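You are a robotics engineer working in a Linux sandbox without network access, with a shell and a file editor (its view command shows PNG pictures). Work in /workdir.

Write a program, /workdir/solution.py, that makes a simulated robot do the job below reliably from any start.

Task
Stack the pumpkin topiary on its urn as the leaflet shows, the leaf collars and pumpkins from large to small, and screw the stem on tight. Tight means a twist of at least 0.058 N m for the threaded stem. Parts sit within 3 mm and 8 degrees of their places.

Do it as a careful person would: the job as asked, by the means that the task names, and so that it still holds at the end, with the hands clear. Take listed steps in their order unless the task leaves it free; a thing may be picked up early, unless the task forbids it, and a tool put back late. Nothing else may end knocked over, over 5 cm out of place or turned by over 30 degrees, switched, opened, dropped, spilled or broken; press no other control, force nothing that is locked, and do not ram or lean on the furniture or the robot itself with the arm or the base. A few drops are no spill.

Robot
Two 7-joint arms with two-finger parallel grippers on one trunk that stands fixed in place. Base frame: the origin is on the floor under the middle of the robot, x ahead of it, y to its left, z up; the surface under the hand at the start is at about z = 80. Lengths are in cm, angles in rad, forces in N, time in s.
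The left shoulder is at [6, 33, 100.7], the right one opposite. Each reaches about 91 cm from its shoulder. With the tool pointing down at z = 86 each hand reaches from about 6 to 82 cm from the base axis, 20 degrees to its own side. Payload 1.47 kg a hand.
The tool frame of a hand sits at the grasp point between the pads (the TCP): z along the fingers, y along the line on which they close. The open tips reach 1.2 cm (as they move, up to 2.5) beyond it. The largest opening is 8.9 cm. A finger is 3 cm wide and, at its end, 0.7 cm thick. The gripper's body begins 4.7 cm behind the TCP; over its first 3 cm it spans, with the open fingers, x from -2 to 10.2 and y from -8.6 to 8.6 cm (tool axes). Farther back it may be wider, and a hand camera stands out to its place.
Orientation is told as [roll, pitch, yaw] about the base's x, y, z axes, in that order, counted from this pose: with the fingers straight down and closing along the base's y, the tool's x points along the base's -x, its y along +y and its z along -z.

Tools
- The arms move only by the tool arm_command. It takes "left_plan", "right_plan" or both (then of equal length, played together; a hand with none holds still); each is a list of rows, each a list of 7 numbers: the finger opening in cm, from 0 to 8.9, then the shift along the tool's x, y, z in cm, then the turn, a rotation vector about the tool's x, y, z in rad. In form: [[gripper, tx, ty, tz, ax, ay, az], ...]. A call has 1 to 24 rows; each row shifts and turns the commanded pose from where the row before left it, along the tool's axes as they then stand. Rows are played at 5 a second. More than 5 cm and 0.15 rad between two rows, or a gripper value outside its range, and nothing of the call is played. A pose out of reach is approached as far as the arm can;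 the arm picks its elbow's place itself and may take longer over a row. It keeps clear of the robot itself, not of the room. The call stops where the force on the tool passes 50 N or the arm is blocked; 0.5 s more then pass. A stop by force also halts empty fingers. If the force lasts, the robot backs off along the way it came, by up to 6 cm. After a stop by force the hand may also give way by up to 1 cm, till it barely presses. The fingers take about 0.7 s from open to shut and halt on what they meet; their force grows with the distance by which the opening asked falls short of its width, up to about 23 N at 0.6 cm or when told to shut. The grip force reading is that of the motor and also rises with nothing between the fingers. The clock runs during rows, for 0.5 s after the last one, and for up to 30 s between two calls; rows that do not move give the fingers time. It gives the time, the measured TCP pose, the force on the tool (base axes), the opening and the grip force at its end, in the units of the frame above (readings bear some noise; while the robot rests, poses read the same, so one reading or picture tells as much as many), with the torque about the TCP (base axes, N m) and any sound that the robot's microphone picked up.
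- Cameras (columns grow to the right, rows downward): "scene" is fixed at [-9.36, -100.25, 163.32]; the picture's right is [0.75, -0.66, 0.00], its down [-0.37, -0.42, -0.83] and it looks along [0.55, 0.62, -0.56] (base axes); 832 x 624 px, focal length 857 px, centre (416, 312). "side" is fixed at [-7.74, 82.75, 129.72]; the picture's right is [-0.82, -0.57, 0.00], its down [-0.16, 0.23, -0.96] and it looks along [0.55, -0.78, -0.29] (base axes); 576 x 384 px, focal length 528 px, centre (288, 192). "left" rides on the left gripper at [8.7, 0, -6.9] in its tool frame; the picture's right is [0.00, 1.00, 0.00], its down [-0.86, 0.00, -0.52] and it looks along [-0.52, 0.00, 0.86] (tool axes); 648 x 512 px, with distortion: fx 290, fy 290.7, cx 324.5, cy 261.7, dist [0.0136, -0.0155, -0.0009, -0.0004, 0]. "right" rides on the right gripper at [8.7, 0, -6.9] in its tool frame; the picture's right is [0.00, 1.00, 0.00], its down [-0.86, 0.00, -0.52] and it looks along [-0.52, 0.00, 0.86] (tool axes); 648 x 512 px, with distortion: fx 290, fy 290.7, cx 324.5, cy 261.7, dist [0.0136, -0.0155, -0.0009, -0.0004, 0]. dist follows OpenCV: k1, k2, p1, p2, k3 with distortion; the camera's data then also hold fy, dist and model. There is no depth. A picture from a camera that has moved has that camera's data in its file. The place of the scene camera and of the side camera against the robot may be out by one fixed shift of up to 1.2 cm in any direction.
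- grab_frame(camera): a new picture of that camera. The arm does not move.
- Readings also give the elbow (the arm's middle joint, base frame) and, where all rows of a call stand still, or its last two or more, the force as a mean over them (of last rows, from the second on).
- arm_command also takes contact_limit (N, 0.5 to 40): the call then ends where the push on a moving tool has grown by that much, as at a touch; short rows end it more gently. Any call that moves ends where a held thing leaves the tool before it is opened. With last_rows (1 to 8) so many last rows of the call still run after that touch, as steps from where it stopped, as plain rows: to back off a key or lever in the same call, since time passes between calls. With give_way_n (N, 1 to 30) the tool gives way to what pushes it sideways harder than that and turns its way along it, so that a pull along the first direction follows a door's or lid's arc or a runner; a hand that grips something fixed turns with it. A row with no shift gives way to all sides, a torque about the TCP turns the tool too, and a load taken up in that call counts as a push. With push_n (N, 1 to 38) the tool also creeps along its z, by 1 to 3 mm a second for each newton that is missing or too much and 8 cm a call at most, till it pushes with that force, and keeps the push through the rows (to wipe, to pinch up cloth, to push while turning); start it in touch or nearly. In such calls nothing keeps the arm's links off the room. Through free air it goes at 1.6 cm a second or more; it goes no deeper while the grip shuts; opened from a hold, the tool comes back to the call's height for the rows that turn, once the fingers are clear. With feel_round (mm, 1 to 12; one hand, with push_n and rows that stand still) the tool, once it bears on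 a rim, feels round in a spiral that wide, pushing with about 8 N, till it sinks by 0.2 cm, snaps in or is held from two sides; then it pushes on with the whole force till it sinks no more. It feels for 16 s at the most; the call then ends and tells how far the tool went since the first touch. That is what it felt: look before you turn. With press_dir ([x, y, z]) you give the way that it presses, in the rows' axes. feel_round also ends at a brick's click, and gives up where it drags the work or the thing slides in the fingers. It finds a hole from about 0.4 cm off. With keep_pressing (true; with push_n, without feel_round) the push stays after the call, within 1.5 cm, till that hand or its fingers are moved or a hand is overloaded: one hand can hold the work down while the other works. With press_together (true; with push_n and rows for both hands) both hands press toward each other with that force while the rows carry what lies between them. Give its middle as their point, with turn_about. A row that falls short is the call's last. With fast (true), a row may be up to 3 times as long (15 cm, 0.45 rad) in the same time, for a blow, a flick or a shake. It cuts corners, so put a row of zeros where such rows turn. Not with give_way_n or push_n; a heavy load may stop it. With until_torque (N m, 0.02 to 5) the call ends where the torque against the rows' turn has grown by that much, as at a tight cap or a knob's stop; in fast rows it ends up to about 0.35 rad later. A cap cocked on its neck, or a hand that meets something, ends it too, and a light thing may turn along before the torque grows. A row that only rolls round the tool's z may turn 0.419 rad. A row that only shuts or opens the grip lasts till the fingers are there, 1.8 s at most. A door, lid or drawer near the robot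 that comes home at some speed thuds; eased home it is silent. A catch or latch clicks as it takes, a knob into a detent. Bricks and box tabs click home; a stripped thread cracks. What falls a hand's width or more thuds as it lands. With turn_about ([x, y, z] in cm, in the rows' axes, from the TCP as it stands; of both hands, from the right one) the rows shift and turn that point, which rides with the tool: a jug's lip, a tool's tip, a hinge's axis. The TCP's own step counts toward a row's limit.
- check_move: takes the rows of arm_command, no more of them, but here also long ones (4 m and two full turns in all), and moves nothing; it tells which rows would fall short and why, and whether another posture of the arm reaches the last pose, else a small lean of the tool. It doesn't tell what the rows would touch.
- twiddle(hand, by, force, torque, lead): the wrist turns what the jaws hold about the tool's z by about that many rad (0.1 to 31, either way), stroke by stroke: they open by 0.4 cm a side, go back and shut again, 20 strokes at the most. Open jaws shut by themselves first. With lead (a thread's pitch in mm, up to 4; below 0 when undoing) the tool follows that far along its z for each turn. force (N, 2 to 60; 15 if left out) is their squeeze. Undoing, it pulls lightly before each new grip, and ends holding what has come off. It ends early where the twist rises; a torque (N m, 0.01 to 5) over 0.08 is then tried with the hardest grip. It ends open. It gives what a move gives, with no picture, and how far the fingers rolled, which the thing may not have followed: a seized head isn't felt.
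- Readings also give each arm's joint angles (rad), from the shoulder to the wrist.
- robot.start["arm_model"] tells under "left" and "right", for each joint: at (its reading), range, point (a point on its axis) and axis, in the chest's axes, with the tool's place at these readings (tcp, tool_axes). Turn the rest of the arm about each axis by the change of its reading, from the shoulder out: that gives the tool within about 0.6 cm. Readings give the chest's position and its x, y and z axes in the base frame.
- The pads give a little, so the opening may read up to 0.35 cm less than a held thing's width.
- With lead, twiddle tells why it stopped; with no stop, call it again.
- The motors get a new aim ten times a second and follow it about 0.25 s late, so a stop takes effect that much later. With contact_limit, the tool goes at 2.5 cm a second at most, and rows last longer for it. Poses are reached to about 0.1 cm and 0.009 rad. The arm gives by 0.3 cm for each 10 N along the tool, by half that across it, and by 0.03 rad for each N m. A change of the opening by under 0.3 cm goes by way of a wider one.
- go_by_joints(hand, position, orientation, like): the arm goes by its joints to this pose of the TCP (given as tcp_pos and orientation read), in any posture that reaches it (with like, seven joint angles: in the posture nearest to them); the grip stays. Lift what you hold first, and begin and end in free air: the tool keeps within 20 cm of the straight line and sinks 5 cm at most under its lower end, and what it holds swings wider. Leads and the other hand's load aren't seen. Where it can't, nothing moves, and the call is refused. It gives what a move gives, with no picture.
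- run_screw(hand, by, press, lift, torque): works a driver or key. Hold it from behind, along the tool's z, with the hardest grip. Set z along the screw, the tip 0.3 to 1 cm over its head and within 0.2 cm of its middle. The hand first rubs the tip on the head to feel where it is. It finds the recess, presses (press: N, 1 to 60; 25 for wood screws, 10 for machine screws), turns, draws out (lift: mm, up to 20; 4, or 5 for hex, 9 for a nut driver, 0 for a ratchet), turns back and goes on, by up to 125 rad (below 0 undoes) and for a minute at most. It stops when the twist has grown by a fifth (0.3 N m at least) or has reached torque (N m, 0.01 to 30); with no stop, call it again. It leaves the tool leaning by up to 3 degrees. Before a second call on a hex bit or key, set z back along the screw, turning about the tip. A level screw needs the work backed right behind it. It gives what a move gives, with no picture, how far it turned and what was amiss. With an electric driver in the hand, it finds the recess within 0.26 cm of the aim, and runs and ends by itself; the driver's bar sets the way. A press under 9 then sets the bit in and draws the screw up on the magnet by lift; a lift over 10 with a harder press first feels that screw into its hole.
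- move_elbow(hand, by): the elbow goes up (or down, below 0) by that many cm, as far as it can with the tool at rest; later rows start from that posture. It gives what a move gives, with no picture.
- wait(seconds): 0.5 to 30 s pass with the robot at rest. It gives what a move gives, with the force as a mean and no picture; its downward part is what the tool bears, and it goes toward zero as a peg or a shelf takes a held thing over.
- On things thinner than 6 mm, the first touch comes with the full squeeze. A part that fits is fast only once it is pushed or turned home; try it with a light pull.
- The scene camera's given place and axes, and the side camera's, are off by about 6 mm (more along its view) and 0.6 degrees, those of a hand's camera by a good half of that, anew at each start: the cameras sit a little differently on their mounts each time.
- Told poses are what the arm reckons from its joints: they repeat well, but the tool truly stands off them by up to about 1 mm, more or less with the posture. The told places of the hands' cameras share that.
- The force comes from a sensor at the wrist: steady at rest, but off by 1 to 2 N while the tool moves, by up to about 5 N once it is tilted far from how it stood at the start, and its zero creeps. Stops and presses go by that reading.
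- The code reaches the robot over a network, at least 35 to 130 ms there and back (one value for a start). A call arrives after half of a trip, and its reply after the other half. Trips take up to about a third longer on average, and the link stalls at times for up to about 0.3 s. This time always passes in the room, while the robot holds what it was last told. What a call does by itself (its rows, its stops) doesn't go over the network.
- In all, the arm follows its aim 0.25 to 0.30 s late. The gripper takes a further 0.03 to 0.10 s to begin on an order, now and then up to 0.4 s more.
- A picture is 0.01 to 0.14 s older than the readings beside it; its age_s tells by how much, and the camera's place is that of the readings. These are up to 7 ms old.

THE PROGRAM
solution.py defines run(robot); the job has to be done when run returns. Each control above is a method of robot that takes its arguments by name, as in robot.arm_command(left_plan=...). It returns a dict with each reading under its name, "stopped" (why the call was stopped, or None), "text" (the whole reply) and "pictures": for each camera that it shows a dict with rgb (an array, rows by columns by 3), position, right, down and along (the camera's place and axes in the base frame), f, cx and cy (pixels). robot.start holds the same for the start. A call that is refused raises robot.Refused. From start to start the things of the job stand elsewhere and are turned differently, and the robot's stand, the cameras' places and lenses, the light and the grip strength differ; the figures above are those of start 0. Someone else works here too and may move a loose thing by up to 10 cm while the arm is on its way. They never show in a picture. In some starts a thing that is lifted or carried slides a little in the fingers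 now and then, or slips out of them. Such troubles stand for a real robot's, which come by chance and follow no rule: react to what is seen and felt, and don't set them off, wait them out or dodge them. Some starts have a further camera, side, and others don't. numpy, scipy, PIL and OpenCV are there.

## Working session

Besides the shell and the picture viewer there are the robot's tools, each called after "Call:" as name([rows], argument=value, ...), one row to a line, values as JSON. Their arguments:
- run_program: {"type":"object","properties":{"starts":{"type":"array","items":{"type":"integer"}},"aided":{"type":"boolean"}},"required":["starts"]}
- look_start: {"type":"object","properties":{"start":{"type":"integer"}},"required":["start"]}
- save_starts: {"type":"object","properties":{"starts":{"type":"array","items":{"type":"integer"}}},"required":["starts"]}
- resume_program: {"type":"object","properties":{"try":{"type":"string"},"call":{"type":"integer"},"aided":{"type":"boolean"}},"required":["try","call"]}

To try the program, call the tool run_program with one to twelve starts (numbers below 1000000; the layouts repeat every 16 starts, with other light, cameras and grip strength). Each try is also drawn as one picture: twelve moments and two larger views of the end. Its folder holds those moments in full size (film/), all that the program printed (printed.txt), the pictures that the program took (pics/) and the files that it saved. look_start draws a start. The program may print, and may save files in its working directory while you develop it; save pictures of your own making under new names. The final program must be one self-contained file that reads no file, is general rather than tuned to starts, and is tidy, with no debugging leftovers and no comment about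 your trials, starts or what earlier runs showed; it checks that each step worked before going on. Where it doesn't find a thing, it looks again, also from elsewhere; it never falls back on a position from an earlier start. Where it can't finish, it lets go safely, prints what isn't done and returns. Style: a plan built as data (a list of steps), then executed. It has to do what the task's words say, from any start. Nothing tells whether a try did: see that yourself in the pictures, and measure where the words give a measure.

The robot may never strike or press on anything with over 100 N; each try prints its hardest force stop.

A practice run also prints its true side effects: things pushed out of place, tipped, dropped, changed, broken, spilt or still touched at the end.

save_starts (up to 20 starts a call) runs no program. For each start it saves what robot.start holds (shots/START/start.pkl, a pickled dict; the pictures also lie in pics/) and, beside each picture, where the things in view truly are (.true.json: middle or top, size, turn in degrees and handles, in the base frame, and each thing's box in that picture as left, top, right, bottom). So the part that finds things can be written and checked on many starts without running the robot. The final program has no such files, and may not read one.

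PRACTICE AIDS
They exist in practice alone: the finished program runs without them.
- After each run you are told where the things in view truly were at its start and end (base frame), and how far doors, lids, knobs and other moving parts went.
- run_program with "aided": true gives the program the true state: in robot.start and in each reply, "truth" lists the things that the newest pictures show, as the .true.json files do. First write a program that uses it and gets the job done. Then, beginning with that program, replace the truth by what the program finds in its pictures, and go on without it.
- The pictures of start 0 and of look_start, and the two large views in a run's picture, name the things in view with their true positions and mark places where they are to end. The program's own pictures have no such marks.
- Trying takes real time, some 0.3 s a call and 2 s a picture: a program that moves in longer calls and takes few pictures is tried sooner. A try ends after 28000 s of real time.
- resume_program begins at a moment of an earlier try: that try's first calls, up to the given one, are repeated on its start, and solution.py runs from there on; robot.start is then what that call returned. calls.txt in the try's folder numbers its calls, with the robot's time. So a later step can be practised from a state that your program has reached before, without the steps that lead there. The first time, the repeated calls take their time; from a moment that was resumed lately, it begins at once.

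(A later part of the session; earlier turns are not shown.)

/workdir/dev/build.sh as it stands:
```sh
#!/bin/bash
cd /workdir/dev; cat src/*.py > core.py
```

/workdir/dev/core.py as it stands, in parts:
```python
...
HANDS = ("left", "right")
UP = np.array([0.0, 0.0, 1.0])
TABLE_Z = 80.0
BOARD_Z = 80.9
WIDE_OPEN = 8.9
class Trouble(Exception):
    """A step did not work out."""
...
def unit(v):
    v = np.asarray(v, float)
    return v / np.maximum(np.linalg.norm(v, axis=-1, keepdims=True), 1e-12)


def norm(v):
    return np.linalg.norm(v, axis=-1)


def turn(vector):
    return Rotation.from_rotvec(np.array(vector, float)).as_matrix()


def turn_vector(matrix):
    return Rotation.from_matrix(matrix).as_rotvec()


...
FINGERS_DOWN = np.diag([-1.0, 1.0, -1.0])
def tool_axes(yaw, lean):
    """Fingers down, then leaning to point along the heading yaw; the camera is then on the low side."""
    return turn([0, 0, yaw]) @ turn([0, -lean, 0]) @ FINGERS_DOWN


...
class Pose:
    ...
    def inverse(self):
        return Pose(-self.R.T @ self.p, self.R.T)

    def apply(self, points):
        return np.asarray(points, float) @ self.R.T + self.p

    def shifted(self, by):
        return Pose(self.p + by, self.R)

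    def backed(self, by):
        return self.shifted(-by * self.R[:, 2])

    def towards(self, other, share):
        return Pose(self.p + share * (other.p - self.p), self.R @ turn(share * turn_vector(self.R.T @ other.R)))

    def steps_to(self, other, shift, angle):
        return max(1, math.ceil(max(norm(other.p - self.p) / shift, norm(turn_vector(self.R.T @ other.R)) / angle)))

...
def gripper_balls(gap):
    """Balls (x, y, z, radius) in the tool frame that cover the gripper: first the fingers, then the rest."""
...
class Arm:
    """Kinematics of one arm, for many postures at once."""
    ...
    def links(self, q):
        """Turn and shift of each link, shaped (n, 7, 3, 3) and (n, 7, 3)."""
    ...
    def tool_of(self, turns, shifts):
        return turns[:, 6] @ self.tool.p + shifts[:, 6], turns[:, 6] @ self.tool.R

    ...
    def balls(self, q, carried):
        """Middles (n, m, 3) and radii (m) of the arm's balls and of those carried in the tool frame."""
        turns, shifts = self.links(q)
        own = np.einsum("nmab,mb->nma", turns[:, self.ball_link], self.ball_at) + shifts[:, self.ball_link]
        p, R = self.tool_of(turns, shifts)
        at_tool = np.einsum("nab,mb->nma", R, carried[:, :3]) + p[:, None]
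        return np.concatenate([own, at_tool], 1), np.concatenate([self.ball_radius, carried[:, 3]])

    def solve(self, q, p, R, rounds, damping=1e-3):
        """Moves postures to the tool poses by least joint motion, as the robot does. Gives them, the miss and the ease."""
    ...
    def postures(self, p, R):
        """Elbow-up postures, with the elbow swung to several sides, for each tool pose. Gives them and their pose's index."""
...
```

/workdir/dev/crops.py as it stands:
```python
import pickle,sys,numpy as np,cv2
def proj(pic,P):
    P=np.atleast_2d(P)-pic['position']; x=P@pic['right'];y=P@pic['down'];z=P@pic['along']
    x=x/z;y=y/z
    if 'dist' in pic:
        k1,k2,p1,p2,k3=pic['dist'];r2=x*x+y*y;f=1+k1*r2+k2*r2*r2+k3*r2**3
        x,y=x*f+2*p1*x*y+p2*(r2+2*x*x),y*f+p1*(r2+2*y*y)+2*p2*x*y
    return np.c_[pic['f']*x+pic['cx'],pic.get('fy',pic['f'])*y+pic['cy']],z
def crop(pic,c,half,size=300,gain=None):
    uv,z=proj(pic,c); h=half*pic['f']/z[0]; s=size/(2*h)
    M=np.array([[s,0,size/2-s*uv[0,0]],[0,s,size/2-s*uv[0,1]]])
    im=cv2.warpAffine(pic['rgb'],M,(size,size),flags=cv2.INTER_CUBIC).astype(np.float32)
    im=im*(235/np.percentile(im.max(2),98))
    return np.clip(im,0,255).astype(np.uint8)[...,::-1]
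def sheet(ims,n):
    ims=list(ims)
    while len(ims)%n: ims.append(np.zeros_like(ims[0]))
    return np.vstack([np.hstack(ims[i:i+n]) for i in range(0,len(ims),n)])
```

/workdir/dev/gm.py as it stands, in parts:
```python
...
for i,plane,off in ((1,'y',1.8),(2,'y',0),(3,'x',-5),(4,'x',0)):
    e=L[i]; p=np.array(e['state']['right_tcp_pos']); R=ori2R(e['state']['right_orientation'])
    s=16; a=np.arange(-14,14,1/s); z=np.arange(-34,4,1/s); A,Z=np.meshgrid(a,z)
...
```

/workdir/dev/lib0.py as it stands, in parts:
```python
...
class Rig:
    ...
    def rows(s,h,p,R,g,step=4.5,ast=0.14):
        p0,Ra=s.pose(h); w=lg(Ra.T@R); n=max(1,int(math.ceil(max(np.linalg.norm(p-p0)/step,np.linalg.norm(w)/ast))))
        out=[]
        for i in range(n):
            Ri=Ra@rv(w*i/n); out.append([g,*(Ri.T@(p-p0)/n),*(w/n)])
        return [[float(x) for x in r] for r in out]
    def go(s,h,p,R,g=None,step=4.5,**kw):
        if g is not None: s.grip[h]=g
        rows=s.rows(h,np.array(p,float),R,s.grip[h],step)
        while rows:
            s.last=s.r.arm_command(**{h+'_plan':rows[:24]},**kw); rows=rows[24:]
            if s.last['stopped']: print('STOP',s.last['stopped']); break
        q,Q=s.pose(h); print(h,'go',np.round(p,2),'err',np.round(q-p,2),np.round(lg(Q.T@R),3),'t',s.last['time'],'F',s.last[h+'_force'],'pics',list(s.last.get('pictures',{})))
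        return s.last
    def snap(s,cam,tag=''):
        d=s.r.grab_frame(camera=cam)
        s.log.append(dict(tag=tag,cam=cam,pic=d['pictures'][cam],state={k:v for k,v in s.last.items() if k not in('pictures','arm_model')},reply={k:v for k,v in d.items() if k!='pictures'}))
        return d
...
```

```bash
cd /workdir; cat > dev/src/30_space.py <<'E'
# ---------------------------------------------------------------- what is in the way

GRID_LOW = np.array([20.0, -90.0, TABLE_Z])
GRID_SHAPE = (85, 150, 50)


def capsule_distance(points, a, b, radius):
    along = np.clip((points - a) @ (b - a) / max((b - a) @ (b - a), 1e-9), 0, 1)
    return norm(points - a - along[..., None] * (b - a)) - radius


def drum_distance(points, pose, radius, half_height):
    local = (points - pose.p) @ pose.R
    out = np.stack([np.hypot(local[..., 0], local[..., 1]) - radius, np.abs(local[..., 2]) - half_height], -1)
    return norm(np.maximum(out, 0)) + np.minimum(out.max(-1), 0)


class Space:
    """The table, the boards and the fixed surroundings on a 1 cm grid, and the things of the job as drums."""

    def __init__(self):
        self.floor = np.full(GRID_SHAPE[:2], BOARD_Z)
        self.distance = np.full(GRID_SHAPE, 50.0, np.float32)
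        self.drums = {}

    def set_surroundings(self, heights):
        solid = GRID_LOW[2] + np.arange(GRID_SHAPE[2]) < heights[..., None] - 1e-6
        self.distance = ndimage.distance_transform_edt(~solid).astype(np.float32) - 0.5

    def floor_at(self, points):
        cell = np.clip(np.rint(points[..., :2] - GRID_LOW[:2]).astype(int), 0, np.array(GRID_SHAPE[:2]) - 1)
        return self.floor[cell[..., 0], cell[..., 1]]

    def gaps(self, middles, radii, ignore=(), floor=True):
        """Free distance around each ball."""
        cells = np.moveaxis(middles - GRID_LOW, -1, 0)
        gap = ndimage.map_coordinates(self.distance, cells, order=1, mode="nearest")
        if floor:
            gap = np.minimum(gap, middles[..., 2] - self.floor_at(middles))
        for name, drums in self.drums.items():
            if name not in ignore:
                for drum in drums:
                    gap = np.minimum(gap, drum_distance(middles, *drum))
        return gap - radii


E
cat > dev/src/40_hand.py <<'E'
# ---------------------------------------------------------------- moving

class Hand:
    """One arm with its gripper: its readings, its moves and what it holds."""

    def __init__(self, rig, name):
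        self.rig, self.name = rig, name
        start = rig.robot.start
        self.arm = Arm(start["arm_model"][name], Pose(np.array(start["chest position"]), np.array(start["chest axes"]).T))
        self.asked_gap = WIDE_OPEN
        self.load = np.zeros((0, 4))

    def reading(self, what):
        return np.array(self.rig.readings[f"{self.name}_{what}"], float)

    @property
    def pose(self):
        return Pose(self.reading("tcp_pos"), Rotation.from_euler("xyz", self.reading("orientation")).as_matrix() @ FINGERS_DOWN)

    @property
    def q(self):
        return self.reading("joint angles")

    @property
    def gap(self):
        return float(self.reading("finger_gap"))

    @property
    def other(self):
        return self.rig.hands[HANDS[1 - HANDS.index(self.name)]]

    def carried(self, gap=None):
        return np.vstack([*gripper_balls(self.gap if gap is None else gap), self.load])

    def clearance(self, q, carried=None, ignore=(), partner=True):
        """The least free distance at each posture, counting the other arm as it stands."""
        middles, radii = self.arm.balls(q, self.carried() if carried is None else carried)
        gap = self.rig.space.gaps(middles, radii, ignore).min(1)
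        if partner:
            theirs, their_radii = self.other.arm.balls(self.other.q, self.other.carried())
            big, their_big = radii > 1.25, their_radii > 1.25
            apart = norm(middles[:, big, None] - theirs[0, their_big]) - radii[big, None] - their_radii[their_big]
            gap = np.minimum(gap, apart.min((1, 2)) - 1.5)
        return gap

    def way_is_free(self, a, b, margin):
        count = int(np.abs(b - a).max() / 0.025) + 2
        return self.clearance(np.linspace(a, b, count)).min() >= margin

    def find_way(self, goal):
        """Postures that lead to the goal through free air."""
        start = self.q
        ends = self.clearance(np.array([start, goal])).min()
        random = np.random.default_rng(0)
        for margin in (min(3.0, ends - 0.3), min(1.0, ends - 0.3)):
            if self.way_is_free(start, goal, margin):
                return [goal]
            raised = [self.raised(q, margin) for q in (start, goal)]
            if self.way_is_free(*raised, margin):
                return self.shortened([start, *raised, goal], margin)
            low, high = self.arm.limits.T
            for spread in (0.25, 0.5, 0.8):
                vias = np.clip(sum(raised) / 2 + random.normal(0, spread, (60, 7)), low + 0.1, high - 0.1)
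                vias = vias[self.clearance(vias) > margin]
                for via in sorted(vias, key=lambda v: norm(v - raised[0]) + norm(v - raised[1]))[:20]:
                    if self.way_is_free(raised[0], via, margin) and self.way_is_free(via, raised[1], margin):
                        return self.shortened([start, raised[0], via, raised[1], goal], margin)
        return None

    def raised(self, q, margin):
        """The posture with the tool drawn up and back as far as the way is free."""
        pose, best = self.arm.pose(q), q
        inward = unit((self.arm.points[0] - pose.p) * [1, 1, 0])
        for drift in (0.3, 0.0, 0.8):
            now, rise = q, 0
            while pose.p[2] + rise < 114:
                rise += 3
                step, miss, _ = self.arm.solve(now[None], pose.p + rise * (UP + drift * inward), pose.R, 4)
                if miss[0] > 0.02 or self.arm.slack(step[0]) < 0.03 or not self.way_is_free(q, step[0], margin):
                    break
                now = step[0]
            if self.arm.pose(now).p[2] > self.arm.pose(best).p[2] + 0.1:
                best = now
        return best

    def shortened(self, way, margin):
        short, i = [], 0
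        while i < len(way) - 1:
            i = next((j for j in range(len(way) - 1, i + 1, -1) if self.way_is_free(way[i], way[j], margin)), i + 1)
            short.append(way[i])
        return short

    def travel(self, goal):
        """Goes by the joints to a posture."""
        way = self.find_way(goal)
        if way is None:
            raise Trouble(f"no free way for the {self.name} arm")
        for target in way:
            start = self.q
            legs = math.ceil(np.abs(target - start).max() / 1.0 - 0.005)
            for q in np.linspace(start, target, legs + 1)[1:]:
                pose = self.arm.pose(q)
                self.rig.call("go_by_joints", hand=self.name, position=pose.p.tolist(), like=q.tolist(),
                              orientation=Rotation.from_matrix(pose.R @ FINGERS_DOWN).as_euler("xyz").tolist())

    def rows_to(self, target, shift):
        start = self.pose
        count = start.steps_to(target, shift, 0.14)
        poses = [start.towards(target, i / count) for i in range(count + 1)]
        steps = [a.inverse() @ b for a, b in zip(poses, poses[1:])]
        return [[self.asked_gap, *step.p.tolist(), *turn_vector(step.R).tolist()] for step in steps]

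    def play(self, rows, **options):
        for first in range(0, len(rows), 24):
            reply = self.rig.call("arm_command", **{f"{self.name}_plan": rows[first:first + 24]}, **options)
            if reply["stopped"]:
                break
        return reply["stopped"]

    def move(self, target, shift=3.5, **options):
        """Goes in a straight line. Gives the reason if it was stopped."""
        return self.play(self.rows_to(target, shift), **options)

    def grip(self, gap):
        self.asked_gap = float(np.clip(gap, 0, WIDE_OPEN))
        self.play([[self.asked_gap, 0, 0, 0, 0, 0, 0]])

    def follow(self, q, legs, gap, ignore=()):
        """Tries straight moves in thought. Each leg is (positions, axes), one per posture.
        Gives the last postures and the least clearance, joint slack and ease on the way."""
        p, R = self.arm.tool_of(*self.arm.links(q))
        carried = np.vstack([gripper_balls(gap)[1], self.load])
        clear, slack, ease = self.clearance(q, carried, ignore), self.arm.slack(q), np.ones(len(q))
        for to_p, to_R in legs:
            spin = turn_vector(R.transpose(0, 2, 1) @ to_R)
            count = max(1, math.ceil(max(norm(to_p - p).max() / 2.5, norm(spin).max() / 0.15)))
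            for share in np.arange(1, count + 1) / count:
                q, miss, easy = self.arm.solve(q, p + share * (to_p - p), R @ turn(share * spin), 2)
                clear = np.minimum(clear, self.clearance(q, carried, ignore))
                slack = np.minimum(slack, self.arm.slack(q))
                ease = np.minimum(ease, np.where(miss < 0.004, easy, 0))
            p, R = to_p, to_R
        return q, clear, slack, ease

    def best_way(self, ways, gap, costs=None, ignore=(), least=0.5):
        """Of several ways, each a list of tool poses, gives (cost, index, first posture) for the best one, or None."""
        if not ways:
            return None
        p = np.array([[pose.p for pose in way] for way in ways])
        R = np.array([[pose.R for pose in way] for way in ways])
        q, index = self.arm.postures(p[:, 0], R[:, 0])
        near, miss, _ = self.arm.solve(np.tile(self.q, (len(ways), 1)), p[:, 0], R[:, 0], 14)
        q, index = np.vstack([q, near[miss < 2e-3]]), np.concatenate([index, np.flatnonzero(miss < 2e-3)])
        if len(q) == 0:
            return None
        legs = [(p[index, k], R[index, k]) for k in range(1, p.shape[1])]
        _, clear, slack, ease = self.follow(q, legs or [(p[index, 0], R[index, 0])], gap, ignore)
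        cost = (np.zeros(len(ways)) if costs is None else np.array(costs))[index]
        cost += 2 / np.clip(clear, 0.2, 4) + 0.15 / np.clip(slack, 0.05, 0.5) + 0.06 / np.clip(ease, 0.01, 0.2)
        cost += 0.06 * np.abs(q - self.q).sum(1) + 0.2 * np.abs(q[:, 2]) + 1.5 * np.maximum(np.abs(q[:, 1]) - 1.3, 0)
        cost[(clear < least) | (slack < 0.1) | (ease < 0.06)] = np.inf
        best = int(np.argmin(cost))
        return (float(cost[best]), int(index[best]), q[best]) if np.isfinite(cost[best]) else None

    def park(self):
        side = 1 if self.name == "left" else -1
        places = [[Pose(np.array([x, side * y, z]), tool_axes(side * yaw, 0))]
                  for x, y, z in ((30, 44, 114), (26, 52, 116)) for yaw in (-0.9, -0.45, 0.45, 0.9)]
        if min(norm(way[0].p - self.pose.p) for way in places) > 3:
            self.go_to_best(places)

    def go_to_best(self, ways, **options):
        best = self.best_way(ways, self.gap, **options)
        if best is None:
            raise Trouble(f"the {self.name} arm can't get there")
        self.travel(best[2])
        return ways[best[1]]


class Rig:
    """The robot with its newest readings."""

    def __init__(self, robot):
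        self.robot, self.readings = robot, robot.start
        self.space = Space()
        self.hands = {name: Hand(self, name) for name in HANDS}

    def call(self, control, **arguments):
        try:
            self.readings = getattr(self.robot, control)(**arguments)
        except self.robot.Refused as refusal:
            raise Trouble(f"{control} was refused: {refusal}") from refusal
        return self.readings


E
dev/build.sh
cat > dev/aid.py <<'E'
from core import *
import pickle
np.set_printoptions(precision=2,suppress=True,linewidth=200)
def tname(t):
    n=t['name']
    if n=='leaf collar': return {8.4:'cL',6.8:'cM',5.7:'cS'}[t['size'][0]]
    return {'large topiary pumpkin':'pL','middle-sized topiary pumpkin':'pM','small topiary pumpkin':'pS','threaded stem':'stem','topiary urn':'urn','topiary leaflet':'leaflet'}.get(n)
def things(reply): return {tname(t):t for t in reply['truth'] if tname(t)}
def tpose(t): return Pose(np.array(t['centre'],float),np.eye(3))
class Log:
    def __init__(s,rig): s.rig=rig; s.L=[]; s.T=things(rig.robot.start)
    def snap(s,cam,tag=''):
        d=s.rig.robot.grab_frame(camera=cam)
        if 'truth' in d: s.T.update(things(d))
        s.L.append(dict(tag=tag,cam=cam,pic=d['pictures'][cam],state={k:v for k,v in s.rig.readings.items() if k not in('pictures','arm_model')},truth=d.get('truth')))
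        return d
    def show(s,*names):
        for n in names:
            t=s.T[n]; print('   TRUE',n,t['centre'],'yaw',t['yaw'],'tilt',t['tilt'])
    def save(s,name='e.pkl'): pickle.dump(s.L,open(name,'wb'))
def fill_space(rig,T):
    for n,t in T.items():
        p=tpose(t)
        if n=='urn': rig.space.drums[n]=[(Pose(p.p*[1,1,0]+[0,0,83.2],np.eye(3)),5,3.2),(p,0.3,11.6)]
        elif n!='leaflet': rig.space.drums[n]=[(p,t['size'][1]/2,t['size'][2]/2)]
def st(h,msg=''):
    r=h.rig.readings
    print(msg,'t',r['time'],'p',h.pose.p,'F',h.reading('force'),'M',h.reading('wrist_torque'),'gap',h.gap,'gf',h.reading('grip_force'),'|',r['stopped'],'|',[l for l in r['text'].split('\n') if not l.startswith(('left_','right_','time','chest','left joints','right joints'))])
E
cat > solution.py <<'E'
import sys,os,time; sys.path.insert(0,'/workdir/dev')
from aid import *
def run(robot):
    rig=Rig(robot); lg=Log(rig); L,R=rig.hands['left'],rig.hands['right']
    fill_space(rig,lg.T); rig.space.floor[:]=80
    L.park(); st(L,'park')
    urn=np.array(lg.T['urn']['centre']); 
    def thread(h,name,held,width,half,seat,tipoff=(0,0)):
        c=np.array(lg.T[name]['centre']); lean=0.66
        ways=[]
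        for yaw in np.arange(-3.1,3.1,0.2):
            Rr=tool_axes(yaw,lean); g=Pose(c-Rr@held,Rr); ways.append([g.shifted(UP*7),g])
        rig.space.drums.pop(name)
        h.grip(width+2)
        t=time.time(); b=h.best_way(ways,h.gap); print('plan',b,time.time()-t)
        h.travel(b[2]); st(h,'pre'); print('dq',h.q-b[2],'dp',h.pose.p-ways[b[1]][0].p)
        lg.snap(h.name,'pre'+name)
        h.move(ways[b[1]][1],contact_limit=4); st(h,'down'); print(h.pose.p-ways[b[1]][1].p)
        lg.snap(h.name,'at'+name)
        h.grip(0); st(h,'grip'); lg.snap(h.name,'grip'+name); lg.show(name)
        h.move(ways[b[1]][0]); st(h,'lift'); lg.snap(h.name,'lift'+name); lg.show(name)
        print('  expect',h.pose.apply(held))
        ways=[]
        for yaw in np.arange(-3.1,3.1,0.2):
            Rr=tool_axes(yaw,lean); at=lambda z:Pose(np.array([urn[0]+tipoff[0],urn[1]+tipoff[1],z])-Rr@held,Rr)
            ways.append([at(103.1+half+3),at(103.1+half+0.3),at(seat+half)])
        t=time.time(); b=h.best_way(ways,h.gap,ignore=['urn']); print('plan',b,time.time()-t)
        h.load=np.array([[*held,3]]); h.travel(b[2]); h.load=np.zeros((0,4)); w=ways[b[1]]
        h.move(w[1]); print('err',h.pose.p-w[1].p); h.move(w[1]); print('err',h.pose.p-w[1].p);h.move(w[1]); print('err',h.pose.p-w[1].p)
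        lg.snap(h.name,'over'+name); lg.show(name,'urn'); st(h,'over')
        s=h.move(w[1].shifted(-UP*1.5),shift=0.3,contact_limit=2); st(h,'in'); lg.snap(h.name,'in'+name); lg.show(name,'urn')
        if s:
            d=(h.pose.R.T@-UP).tolist()
            h.play([[0,0,0,0,0,0,0]]*3,push_n=3,feel_round=3,press_dir=d); st(h,'feel'); lg.snap(h.name,'felt'+name); lg.show(name,'urn')
        s=h.move(w[2].shifted(-UP*1),shift=1,contact_limit=2); st(h,'seat'); lg.snap(h.name,'seat'+name); lg.snap('scene'); lg.show(name,'urn')
        h.grip(width+1.5); st(h,'open'); 
        h.move(h.pose.backed(6)); st(h,'back'); lg.snap(h.name,'done'+name); lg.show(name,'urn')
        return np.array(lg.T[name]['centre'])[2]+half
    try:
        top=thread(R,'cL',np.array([0.8,0,2.2]),2.8,0.8,86)
        top=thread(R,'pL',np.array([0.2,0,1.0]),5.9,2.2,top)
    finally: lg.save()
E
```

```text
(no output)
```

Call:
run_program(starts=[1], aided=true)

```text
start 1: the program ran to its end; ended at 51 s after 48 calls; force stops 0; side effects: none; picture: runs/004_start1/film.png
truly, at the start (base frame, cm): topiary urn middle [51.3, -15.2, 91.5], turned -156.0 degrees; leaf collar middle [56.9, -51.1, 81.7], turned 33.0 degrees; large topiary pumpkin middle [62.3, 10.8, 83.1], turned -72.0 degrees; leaf collar middle [64.0, -30.1, 81.7], turned -133.0 degrees; middle-sized topiary pumpkin middle [64.5, -0.2, 82.8], turned 70.0 degrees; leaf collar middle [50.6, -39.4, 81.7], turned 104.0 degrees; small topiary pumpkin middle [76.3, 9.2, 81.6], turned -101.0 degrees; threaded stem middle [54.2, -30.9, 82.6], turned 44.0 degrees; mini pumpkin middle [56.7, 28.0, 83.6], turned 118.0 degrees; topiary pumpkin board middle [61.1, 4.7, 80.4], turned -84.0 degrees; mini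 pumpkin middle [63.0, 29.5, 83.6], turned -5.0 degrees; wooden crate middle [60.0, 36.0, 85.5], turned 0.0 degrees; tall foam gourd middle [62.0, 36.7, 87.5], turned -76.0 degrees
truly, at the end (base frame, cm): topiary urn middle [51.3, -15.2, 91.5], turned -156.0 degrees; leaf collar middle [51.3, -15.2, 86.8], turned 73.0 degrees; large topiary pumpkin middle [51.3, -15.2, 89.8], turned -93.0 degrees; leaf collar middle [64.0, -30.1, 81.7], turned -133.0 degrees; middle-sized topiary pumpkin middle [64.5, -0.2, 82.8], turned 70.0 degrees; leaf collar middle [50.6, -39.4, 81.7], turned 104.0 degrees; small topiary pumpkin middle [76.3, 9.2, 81.6], turned -101.0 degrees; threaded stem middle [54.2, -30.9, 82.6], turned 44.0 degrees; topiary pumpkin board middle [61.1, 4.7, 80.4], turned -84.0 degrees; middle bench drawer middle [45.7, -19.0, 66.9], slid to 0.0 (shut 0.0, open 36.0); topiary collar board middle [61.7, -41.0, 80.4], turned -94.0 degrees; tall foam gourd middle [62.0, 36.7, 87.5], turned -76.0 degrees; wooden crate middle [60.0, 36.0, 85.5], turned 0.0 degrees; topiary leaflet middle [88.6, -17.7, 93.3], turned -91.0 degrees; mini pumpkin middle [56.7, 28.0, 83.6], turned 118.0 degrees
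truly, parts that move: middle bench drawer slides from 0 (shut) to 360 (open) mm: 0 at the start, 0 to 0 on the way, 0 at the end
1.5] yaw -156.0 tilt 0
open t 29.1 p [ 51.07 -14.44  95.79] F [-0.1 -0.1 -0.6] M [-0.04 -0.03 -0.03] gap 4.29 gf 0.0 | None | []
back t 30.1 p [ 50.05 -10.88 100.55] F [ 0.3 -0.2 -1.1] M [-0.06 -0.01 -0.04] gap 4.29 gf 0.0 | None | []
   TRUE cL [51.3, -15.2, 86.8] yaw 73.0 tilt 0
   TRUE urn [51.3, -15.2, 91.5] yaw -156.0 tilt 0
plan (1.5145023431836082, 13, array([ 0.85,  0.81, -0.  ,  1.16, -0.72,  1.12, -1.49])) 0.09807944297790527
pre t 33.0 p [61.85 11.02 90.84] F [-0.7  0.3 -1. ] M [-0.07 -0.14 -0.01] gap 7.88 gf 0.1 | None | []
dq [-0.    0.01  0.   -0.01 -0.    0.01  0.  ] dp [-0.05  0.   -0.17]
down t 36.4 p [61.94 11.   84.18] F [-0.2 -0.4 -1.2] M [ 0.   -0.12  0.01] gap 7.88 gf 0.0 | None | []
[ 0.04 -0.02  0.17]
grip t 38.2 p [61.91 11.02 84.2 ] F [-0.2 -0.2 -1.2] M [-0.04 -0.13 -0.01] gap 5.81 gf 27.1 | None | []
   TRUE pL [62.4, 10.8, 83.1] yaw -72.0 tilt 0
lift t 39.5 p [61.9  11.08 90.98] F [ 0.2  0.2 -1.4] M [-0.07 -0.06 -0.04] gap 5.81 gf 28.0 | None | []
   TRUE pL [62.3, 10.8, 89.9] yaw -72.0 tilt 1
  expect [62.3  10.86 90.07]
plan (1.238288512237584, 11, array([ 0.74, -0.04, -0.06,  1.86, -0.68,  1.39, -1.41])) 0.2675902843475342
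err [0.02 0.   0.03]
err [ 0.01 -0.01 -0.09]
err [-0.01  0.   -0.  ]
   TRUE pL [51.3, -15.2, 105.4] yaw -95.0 tilt 1
   TRUE urn [51.3, -15.2, 91.5] yaw -156.0 tilt 0
over t 44.4 p [ 51.01 -14.84 106.51] F [-0.3  0.1 -1.4] M [-0.08 -0.09 -0.01] gap 5.81 gf 27.3 | None | []
in t 46.1 p [ 51.01 -14.88 104.98] F [-0.3  0.  -1.2] M [-0.05 -0.09 -0.01] gap 5.81 gf 27.5 | None | []
   TRUE pL [51.3, -15.3, 103.9] yaw -95.0 tilt 1
   TRUE urn [51.3, -15.2, 91.5] yaw -156.0 tilt 0
seat t 48.8 p [ 51.01 -14.88 101.1 ] F [ 1.1  0.4 -1.6] M [-0.04 -0.08 -0.03] gap 5.81 gf 27.6 | stopped in row 5 (right hand): the force on the tool changed by as much as was asked; the commanded pose now lies on the row's line, as far along as the tool got | ["stopped in row 5 (right hand): the force on the tool changed by as much as was asked; the commanded pose now lies on the row's line, as far along as the tool got"]
   TRUE pL [51.3, -15.2, 100.0] yaw -95.0 tilt 1
   TRUE urn [51.3, -15.2, 91.5] yaw -156.0 tilt 0
open t 50.0 p [ 51.01 -14.87 101.1 ] F [-0.2  0.  -0.9] M [-0.05 -0.09 -0.02] gap 7.39 gf 0.1 | None | ['heard: thud']
back t 51.0 p [ 48.72 -11.97 105.9 ] F [ 0.2 -0.3 -1.5] M [-0.06 -0.06 -0.03] gap 7.39 gf 0.0 | None | []
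   TRUE pL [51.3, -15.2, 89.8] yaw -93.0 tilt 0
   TRUE urn [51.3, -15.2, 91.5] yaw -156.0 tilt 0
```

```bash
cd /workdir; head -32 runs/004_start1/printed.txt | cut -c1-260; cat runs/004_start1/calls.txt | head -12;  python3 -c "
import sys; sys.path.insert(0,'dev')
from crops import *
L=pickle.load(open('runs/004_start1/e.pkl','rb'))
ims=[cv2.resize(e['pic']['rgb'][...,::-1],(486,384),interpolation=cv2.INTER_AREA) for e in L if e['tag'][:4] in ('lift','over','seat','felt')]
cv2.imwrite('dev/v.jpg',sheet(ims,4),[1,88])
"
```

```text
park t 3.1 p [ 29.99  44.01 114.  ] F [ 0.1 -0.1 -0.2] M [0.01 0.01 0.  ] gap 8.89 gf 0.1 | None | []
plan (1.700071886372489, 6, array([ 0.18,  0.42, -0.31,  1.77, -0.56,  1.19, -1.08])) 0.26373863220214844
pre t 8.6 p [ 57.14 -50.41  90.9 ] F [ 0.   0.1 -0.3] M [-0.03  0.   -0.02] gap 4.75 gf 0.1 | None | []
dq [-0.   -0.    0.    0.   -0.01 -0.    0.  ] dp [ 0.01  0.01 -0.03]
down t 12.4 p [ 57.14 -50.29  84.09] F [-0.2 -0.3  0.9] M [ 0.02 -0.02  0.  ] gap 4.75 gf 0.2 | stopped in row 2 (right hand): the force on the tool changed by as much as was asked; the commanded pose now lies on the row's line, as far along as the tool got | 
[0.01 0.13 0.16]
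grip t 13.7 p [ 57.21 -50.29  84.13] F [0.  0.5 2. ] M [ 0.    0.08 -0.05] gap 2.55 gf 28.6 | None | []
   TRUE cL [56.9, -51.1, 81.7] yaw 33.0 tilt 0
lift t 15.6 p [ 57.03 -50.62  90.77] F [-0.3  0.2 -0.5] M [-0.06 -0.02  0.01] gap 2.55 gf 27.9 | None | []
   TRUE cL [56.8, -51.4, 88.4] yaw 33.0 tilt 1
  expect [ 56.8  -51.3   88.54]
plan (1.2150829201078641, 9, array([ 0.67,  0.18,  0.02,  1.56, -0.6 ,  1.69, -1.14])) 0.29419612884521484
err [-0.01 -0.09  0.  ]
err [ 0.07  0.08 -0.08]
err [ 0.01 -0.08  0.08]
   TRUE cL [51.3, -15.4, 104.1] yaw 68.0 tilt 1
   TRUE urn [51.3, -15.2, 91.5] yaw -156.0 tilt 0
over t 21.3 p [ 51.12 -14.59 106.51] F [ 0.3  0.2 -1.1] M [-0.11  0.01 -0.06] gap 2.55 gf 27.7 | None | []
in t 23.2 p [ 51.09 -14.47 104.89] F [ 0.1  0.2 -0.6] M [-0.06  0.   -0.03] gap 2.55 gf 27.9 | None | []
   TRUE cL [51.3, -15.3, 102.5] yaw 68.0 tilt 0
   TRUE urn [51.3, -15.2, 91.5] yaw -156.0 tilt 0
seat t 27.9 p [ 51.07 -14.45  95.79] F [ 1.   0.3 -1. ] M [ 0.   -0.05 -0.01] gap 2.55 gf 28.2 | stopped in row 10 (right hand): the force on the tool changed by as much as was asked; the commanded pose now lies on the row's line, as far along as the tool got 
   TRUE cL [51.3, -15.3, 93.4] yaw 68.0 tilt 0
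   TRUE urn [51.3, -15.2, 91.5] yaw -156.0 tilt 0
open t 29.1 p [ 51.07 -14.44  95.79] F [-0.1 -0.1 -0.6] M [-0.04 -0.03 -0.03] gap 4.29 gf 0.0 | None | []
back t 30.1 p [ 50.05 -10.88 100.55] F [ 0.3 -0.2 -1.1] M [-0.06 -0.01 -0.04] gap 4.29 gf 0.0 | None | []
   TRUE cL [51.3, -15.2, 86.8] yaw 73.0 tilt 0
   TRUE urn [51.3, -15.2, 91.5] yaw -156.0 tilt 0
plan (1.5145023431836082, 13, array([ 0.85,  0.81, -0.  ,  1.16, -0.72,  1.12, -1.49])) 0.09807944297790527
pre t 33.0 p [61.85 11.02 90.84] F [-0.7  0.3 -1. ] M [-0.07 -0.14 -0.01] gap 7.88 gf 0.1 | None | []
dq [-0.    0.01  0.   -0.01 -0.    0.01  0.  ] dp [-0.05  0.   -0.17]
down t 36.4 p [61.94 11.   84.18] F [-0.2 -0.4 -1.2] M [ 0.   -0.12  0.01] gap 7.88 gf 0.0 | None | []
1 1.6 s go_by_joints
2 3.1 s go_by_joints
3 4.3 s arm_command
4 6.2 s go_by_joints
5 8.6 s go_by_joints
6 8.7 s grab_frame
7 12.4 s arm_command
8 12.5 s grab_frame
9 13.7 s arm_command
10 13.8 s grab_frame
11 15.6 s arm_command
12 15.7 s grab_frame
```

View /workdir/dev/v.jpg

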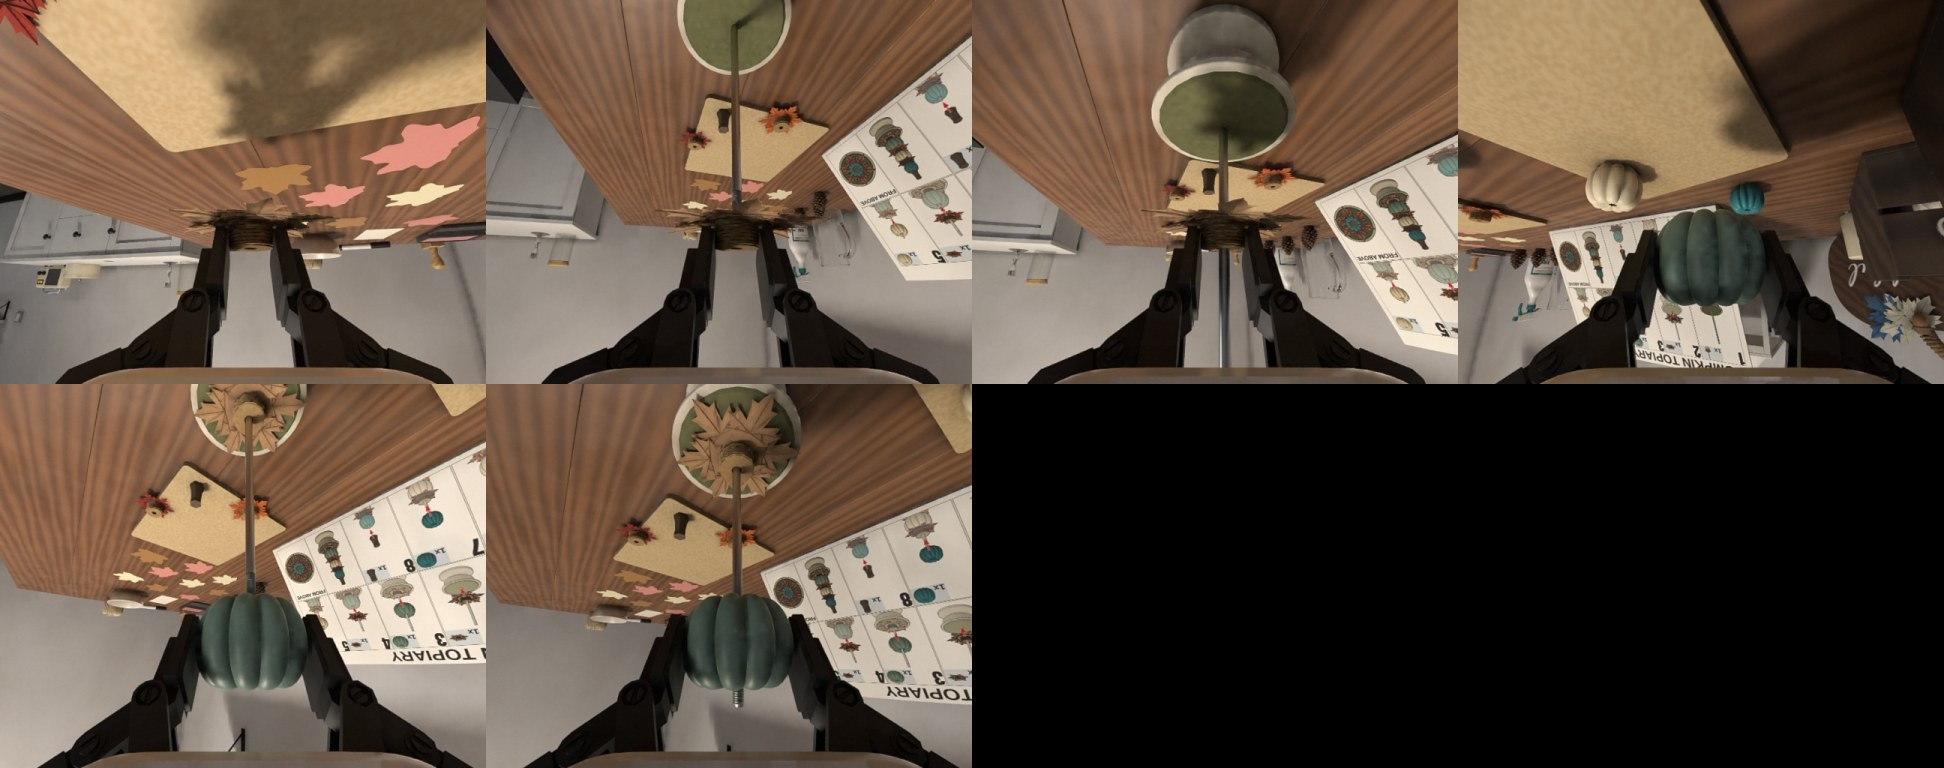

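```bash
cd /workdir
cat > solution.py <<'E'
import sys,os,time; sys.path.insert(0,'/workdir/dev')
from aid import *
def run(robot):
    rig=Rig(robot); lg=Log(rig); L,R=rig.hands['left'],rig.hands['right']
    fill_space(rig,lg.T); rig.space.floor[:]=80
    L.park()
    def pick(h,name,held,width,lean,grip=0):
        c=np.array(lg.T[name]['centre'])
        ways=[]
        for yaw in np.arange(-3.1,3.1,0.2):
            Rr=tool_axes(yaw,lean); g=Pose(c-Rr@held,Rr); ways.append([g.shifted(UP*7),g])
        rig.space.drums.pop(name)
        h.grip(width+2)
        w=h.go_to_best(ways)
        h.move(w[1].shifted(UP*0.3)); h.move(w[1],contact_limit=4); st(h,'down')
        h.grip(grip); st(h,'grip '+name)
        h.move(w[0]); lg.snap(h.name,'lift'+name); lg.show(name)
        print('  expect',h.pose.apply(held))
    def thread(h,name,held,width,half,seat,tipoff=(0,0),lean=0.66,grip=0):
        pick(h,name,held,width,lean,grip)
        urn=np.array(lg.T['urn']['centre']); 
        ways=[]
        for yaw in np.arange(-3.1,3.1,0.2):
            Rr=tool_axes(yaw,lean); at=lambda z:Pose(np.array([urn[0]+tipoff[0],urn[1]+tipoff[1],z])-Rr@held,Rr)
            ways.append([at(103.1+half+3),at(103.1+half+0.4),at(seat+half)])
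        b=h.best_way(ways,h.gap,ignore=['urn'])
        h.load=np.array([[*held,3]]); h.travel(b[2]); h.load=np.zeros((0,4)); w=ways[b[1]]
        h.move(w[1]); h.move(w[1])
        lg.snap(h.name,'over'+name); lg.show(name,'urn'); st(h,'over')
        s=h.move(w[1].shifted(-UP*1.5),shift=0.2,contact_limit=3); st(h,'in'); lg.snap(h.name,'in'+name); lg.show(name,'urn')
        if s and h.pose.p[2]>w[1].p[2]-0.9:
            d=(h.pose.R.T@-UP).tolist()
            h.play([[h.asked_gap,0,0,0,0,0,0]]*3,push_n=3,feel_round=4,press_dir=d); st(h,'feel'); lg.snap(h.name,'felt'+name); lg.show(name,'urn')
        here=h.pose; end=Pose(np.array([*here.p[:2],w[2].p[2]]),w[2].R)
        while h.pose.p[2]>end.p[2]+2.5:
            s=h.move(end.shifted(UP*max(0.3,h.pose.p[2]-end.p[2]-4)),shift=1,contact_limit=8); st(h,'slide')
            if s: break
        s=h.move(end.shifted(-UP*0.6),shift=0.3,contact_limit=4); st(h,'seat'); lg.snap(h.name,'seat'+name); lg.show(name,'urn')
        if name=='stem': return
        h.grip(width+1.5); st(h,'open'); 
        h.move(h.pose.backed(6)); lg.snap(h.name,'done'+name); lg.show(name,'urn')
        return np.array(lg.T[name]['centre'])[2]+half
    try:
        cg=np.array([0.7,0,2.05])
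        top=thread(R,'cL',cg,2.8,0.8,86,(0.25,0))
        top=thread(R,'pL',np.array([0.2,0,1.0]),5.9,2.2,top,(0,0.25))
        top=thread(R,'cM',cg,2.8,0.8,top,(-0.15,0))
        top=thread(R,'pM',np.array([0.2,0,1.0]),5.0,1.9,top,(0.35,0))
        top=thread(R,'cS',cg,2.8,0.8,top,(0,0.35))
        R.park()
        top=thread(L,'pS',np.array([0.2,0,1.3]),4.1,1.6,top)
        L.park()
        top=thread(R,'stem',np.array([0,0,2.0]),2.1,1.7,top+0.6,lean=0)
        for k in range(3):
            rig.call('twiddle',hand='right',by=6.3,force=15,torque=0.07,lead=1.0); st(R,'twiddle'); lg.snap('right','tw'); lg.show('stem','urn','pS')
    finally: lg.save()
E
```

```text
(no output)
```

Call:
run_program(starts=[1], aided=true)

```text
start 1: the program ran to its end; ended at 307 s after 166 calls; force stops 0; side effects: none; picture: runs/005_start1/film.png
truly, at the start (base frame, cm): topiary urn middle [51.3, -15.2, 91.5], turned -156.0 degrees; leaf collar middle [56.9, -51.1, 81.7], turned 33.0 degrees; large topiary pumpkin middle [62.3, 10.8, 83.1], turned -72.0 degrees; leaf collar middle [64.0, -30.1, 81.7], turned -133.0 degrees; middle-sized topiary pumpkin middle [64.5, -0.2, 82.8], turned 70.0 degrees; leaf collar middle [50.6, -39.4, 81.7], turned 104.0 degrees; small topiary pumpkin middle [76.3, 9.2, 81.6], turned -101.0 degrees; threaded stem middle [54.2, -30.9, 82.6], turned 44.0 degrees; mini pumpkin middle [56.7, 28.0, 83.6], turned 118.0 degrees; topiary pumpkin board middle [61.1, 4.7, 80.4], turned -84.0 degrees; mini pumpkin middle [63.0, 29.5, 83.6], turned -5.0 degrees; wooden crate middle [60.0, 36.0, 85.5], turned 0.0 degrees; tall foam gourd middle [62.0, 36.7, 87.5], turned -76.0 degrees
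truly, at the end (base frame, cm): topiary urn middle [51.4, -15.2, 91.5], turned -156.0 degrees; leaf collar middle [51.4, -15.2, 86.8], turned 80.0 degrees; large topiary pumpkin middle [51.3, -15.2, 89.8], turned -94.0 degrees; leaf collar middle [51.3, -15.2, 92.8], turned -121.0 degrees; middle-sized topiary pumpkin middle [51.4, -15.3, 95.5], turned 25.0 degrees; leaf collar middle [51.3, -15.2, 98.2], turned 165.0 degrees; small topiary pumpkin middle [51.4, -15.2, 100.6], turned -112.0 degrees; threaded stem middle [51.4, -15.2, 104.2], turned 56.0 degrees; topiary pumpkin board middle [61.1, 4.7, 80.4], turned -84.0 degrees; topiary collar board middle [61.7, -41.0, 80.4], turned -94.0 degrees; middle bench drawer middle [45.7, -19.0, 66.9], slid to 0.0 (shut 0.0, open 36.0); topiary leaflet middle [88.6, -17.7, 93.3], turned -91.0 degrees; tall foam gourd middle [62.0, 36.7, 87.5], turned -76.0 degrees; wooden crate middle [60.0, 36.0, 85.5], turned 0.0 degrees
truly, parts that move: middle bench drawer slides from 0 (shut) to 360 (open) mm: 0 at the start, 0 to 0 on the way, 0 at the end; lantern door turns from 0 (shut) to 120 (open) degrees: 0 at the start, 0 to 0 on the way, 0 at the end
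stem [54.2, -31.0, 89.7] yaw 43.0 tilt 0
  expect [ 54.18 -31.05  89.66]
   TRUE stem [51.3, -15.1, 105.2] yaw 66.0 tilt 0
   TRUE urn [51.4, -15.2, 91.5] yaw -156.0 tilt 0
over t 214.3 p [ 51.36 -15.17 107.12] F [ 0.   0.  -0.4] M [-0.01 -0.01  0.  ] gap 1.61 gf 28.0 | None | []
in t 216.1 p [ 51.42 -15.21 106.44] F [-0.7 -0.3 -0.2] M [-0.06 -0.05 -0.01] gap 1.61 gf 28.4 | stopped in row 6 (right hand): the force on the tool changed by as much as was asked; the commanded pose now lies on the row's line, as far along as the tool got | ["stopped in row 6 (right hand): the force on the tool changed by as much as was asked; the commanded pose now lies on the row's line, as far along as the tool got"]
   TRUE stem [51.4, -15.2, 104.5] yaw 66.0 tilt 0
   TRUE urn [51.4, -15.2, 91.5] yaw -156.0 tilt 0
feel t 233.4 p [ 51.43 -15.21 106.4 ] F [-2.3 -0.9  3.1] M [ 0.   -0.07 -0.01] gap 1.56 gf 28.1 | None | ['the right tool went since the first touch: [-0.02, -0.02, -0.04]']
   TRUE stem [51.4, -15.2, 104.5] yaw 61.0 tilt 0
   TRUE urn [51.4, -15.2, 91.5] yaw -155.0 tilt 0
seat t 234.7 p [ 51.4  -15.23 106.39] F [-0.5  0.   0.5] M [ 0.01 -0.1   0.  ] gap 1.56 gf 27.8 | stopped in row 2 (right hand): the force on the tool changed by as much as was asked; the commanded pose now lies on the row's line, as far along as the tool got | ["stopped in row 2 (right hand): the force on the tool changed by as much as was asked; the commanded pose now lies on the row's line, as far along as the tool got"]
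   TRUE stem [51.4, -15.2, 104.5] yaw 62.0 tilt 0
   TRUE urn [51.4, -15.2, 91.5] yaw -155.0 tilt 0
twiddle t 253.1 p [ 51.46 -15.24 106.3 ] F [-0.1 -0.1 -0.1] M [ 0.01 -0.01 -0.03] gap 2.44 gf 0.0 | None | ['fingers rolled: 6.301', 'strokes: 3']
   TRUE stem [51.4, -15.2, 104.4] yaw 58.0 tilt 0
   TRUE urn [51.4, -15.2, 91.5] yaw -156.0 tilt 0
   TRUE pS [51.4, -15.2, 100.6] yaw -112.0 tilt 0
twiddle t 279.6 p [ 51.35 -15.21 106.13] F [ 0.2  0.  -0.1] M [-0.01  0.02 -0.01] gap 2.44 gf 0.0 | None | ['fingers rolled: 6.301', 'strokes: 4']
   TRUE stem [51.4, -15.2, 104.3] yaw 57.0 tilt 0
   TRUE urn [51.4, -15.2, 91.5] yaw -156.0 tilt 0
   TRUE pS [51.4, -15.2, 100.6] yaw -112.0 tilt 0
twiddle t 307.2 p [ 51.38 -15.23 106.03] F [-0.2  0.3  0.1] M [-0.07 -0.03 -0.01] gap 2.31 gf 0.1 | None | ['fingers rolled: 6.301', 'strokes: 4']
   TRUE stem [51.4, -15.2, 104.2] yaw 56.0 tilt 0
   TRUE urn [51.4, -15.2, 91.5] yaw -156.0 tilt 0
   TRUE pS [51.4, -15.2, 100.6] yaw -112.0 tilt 0
```

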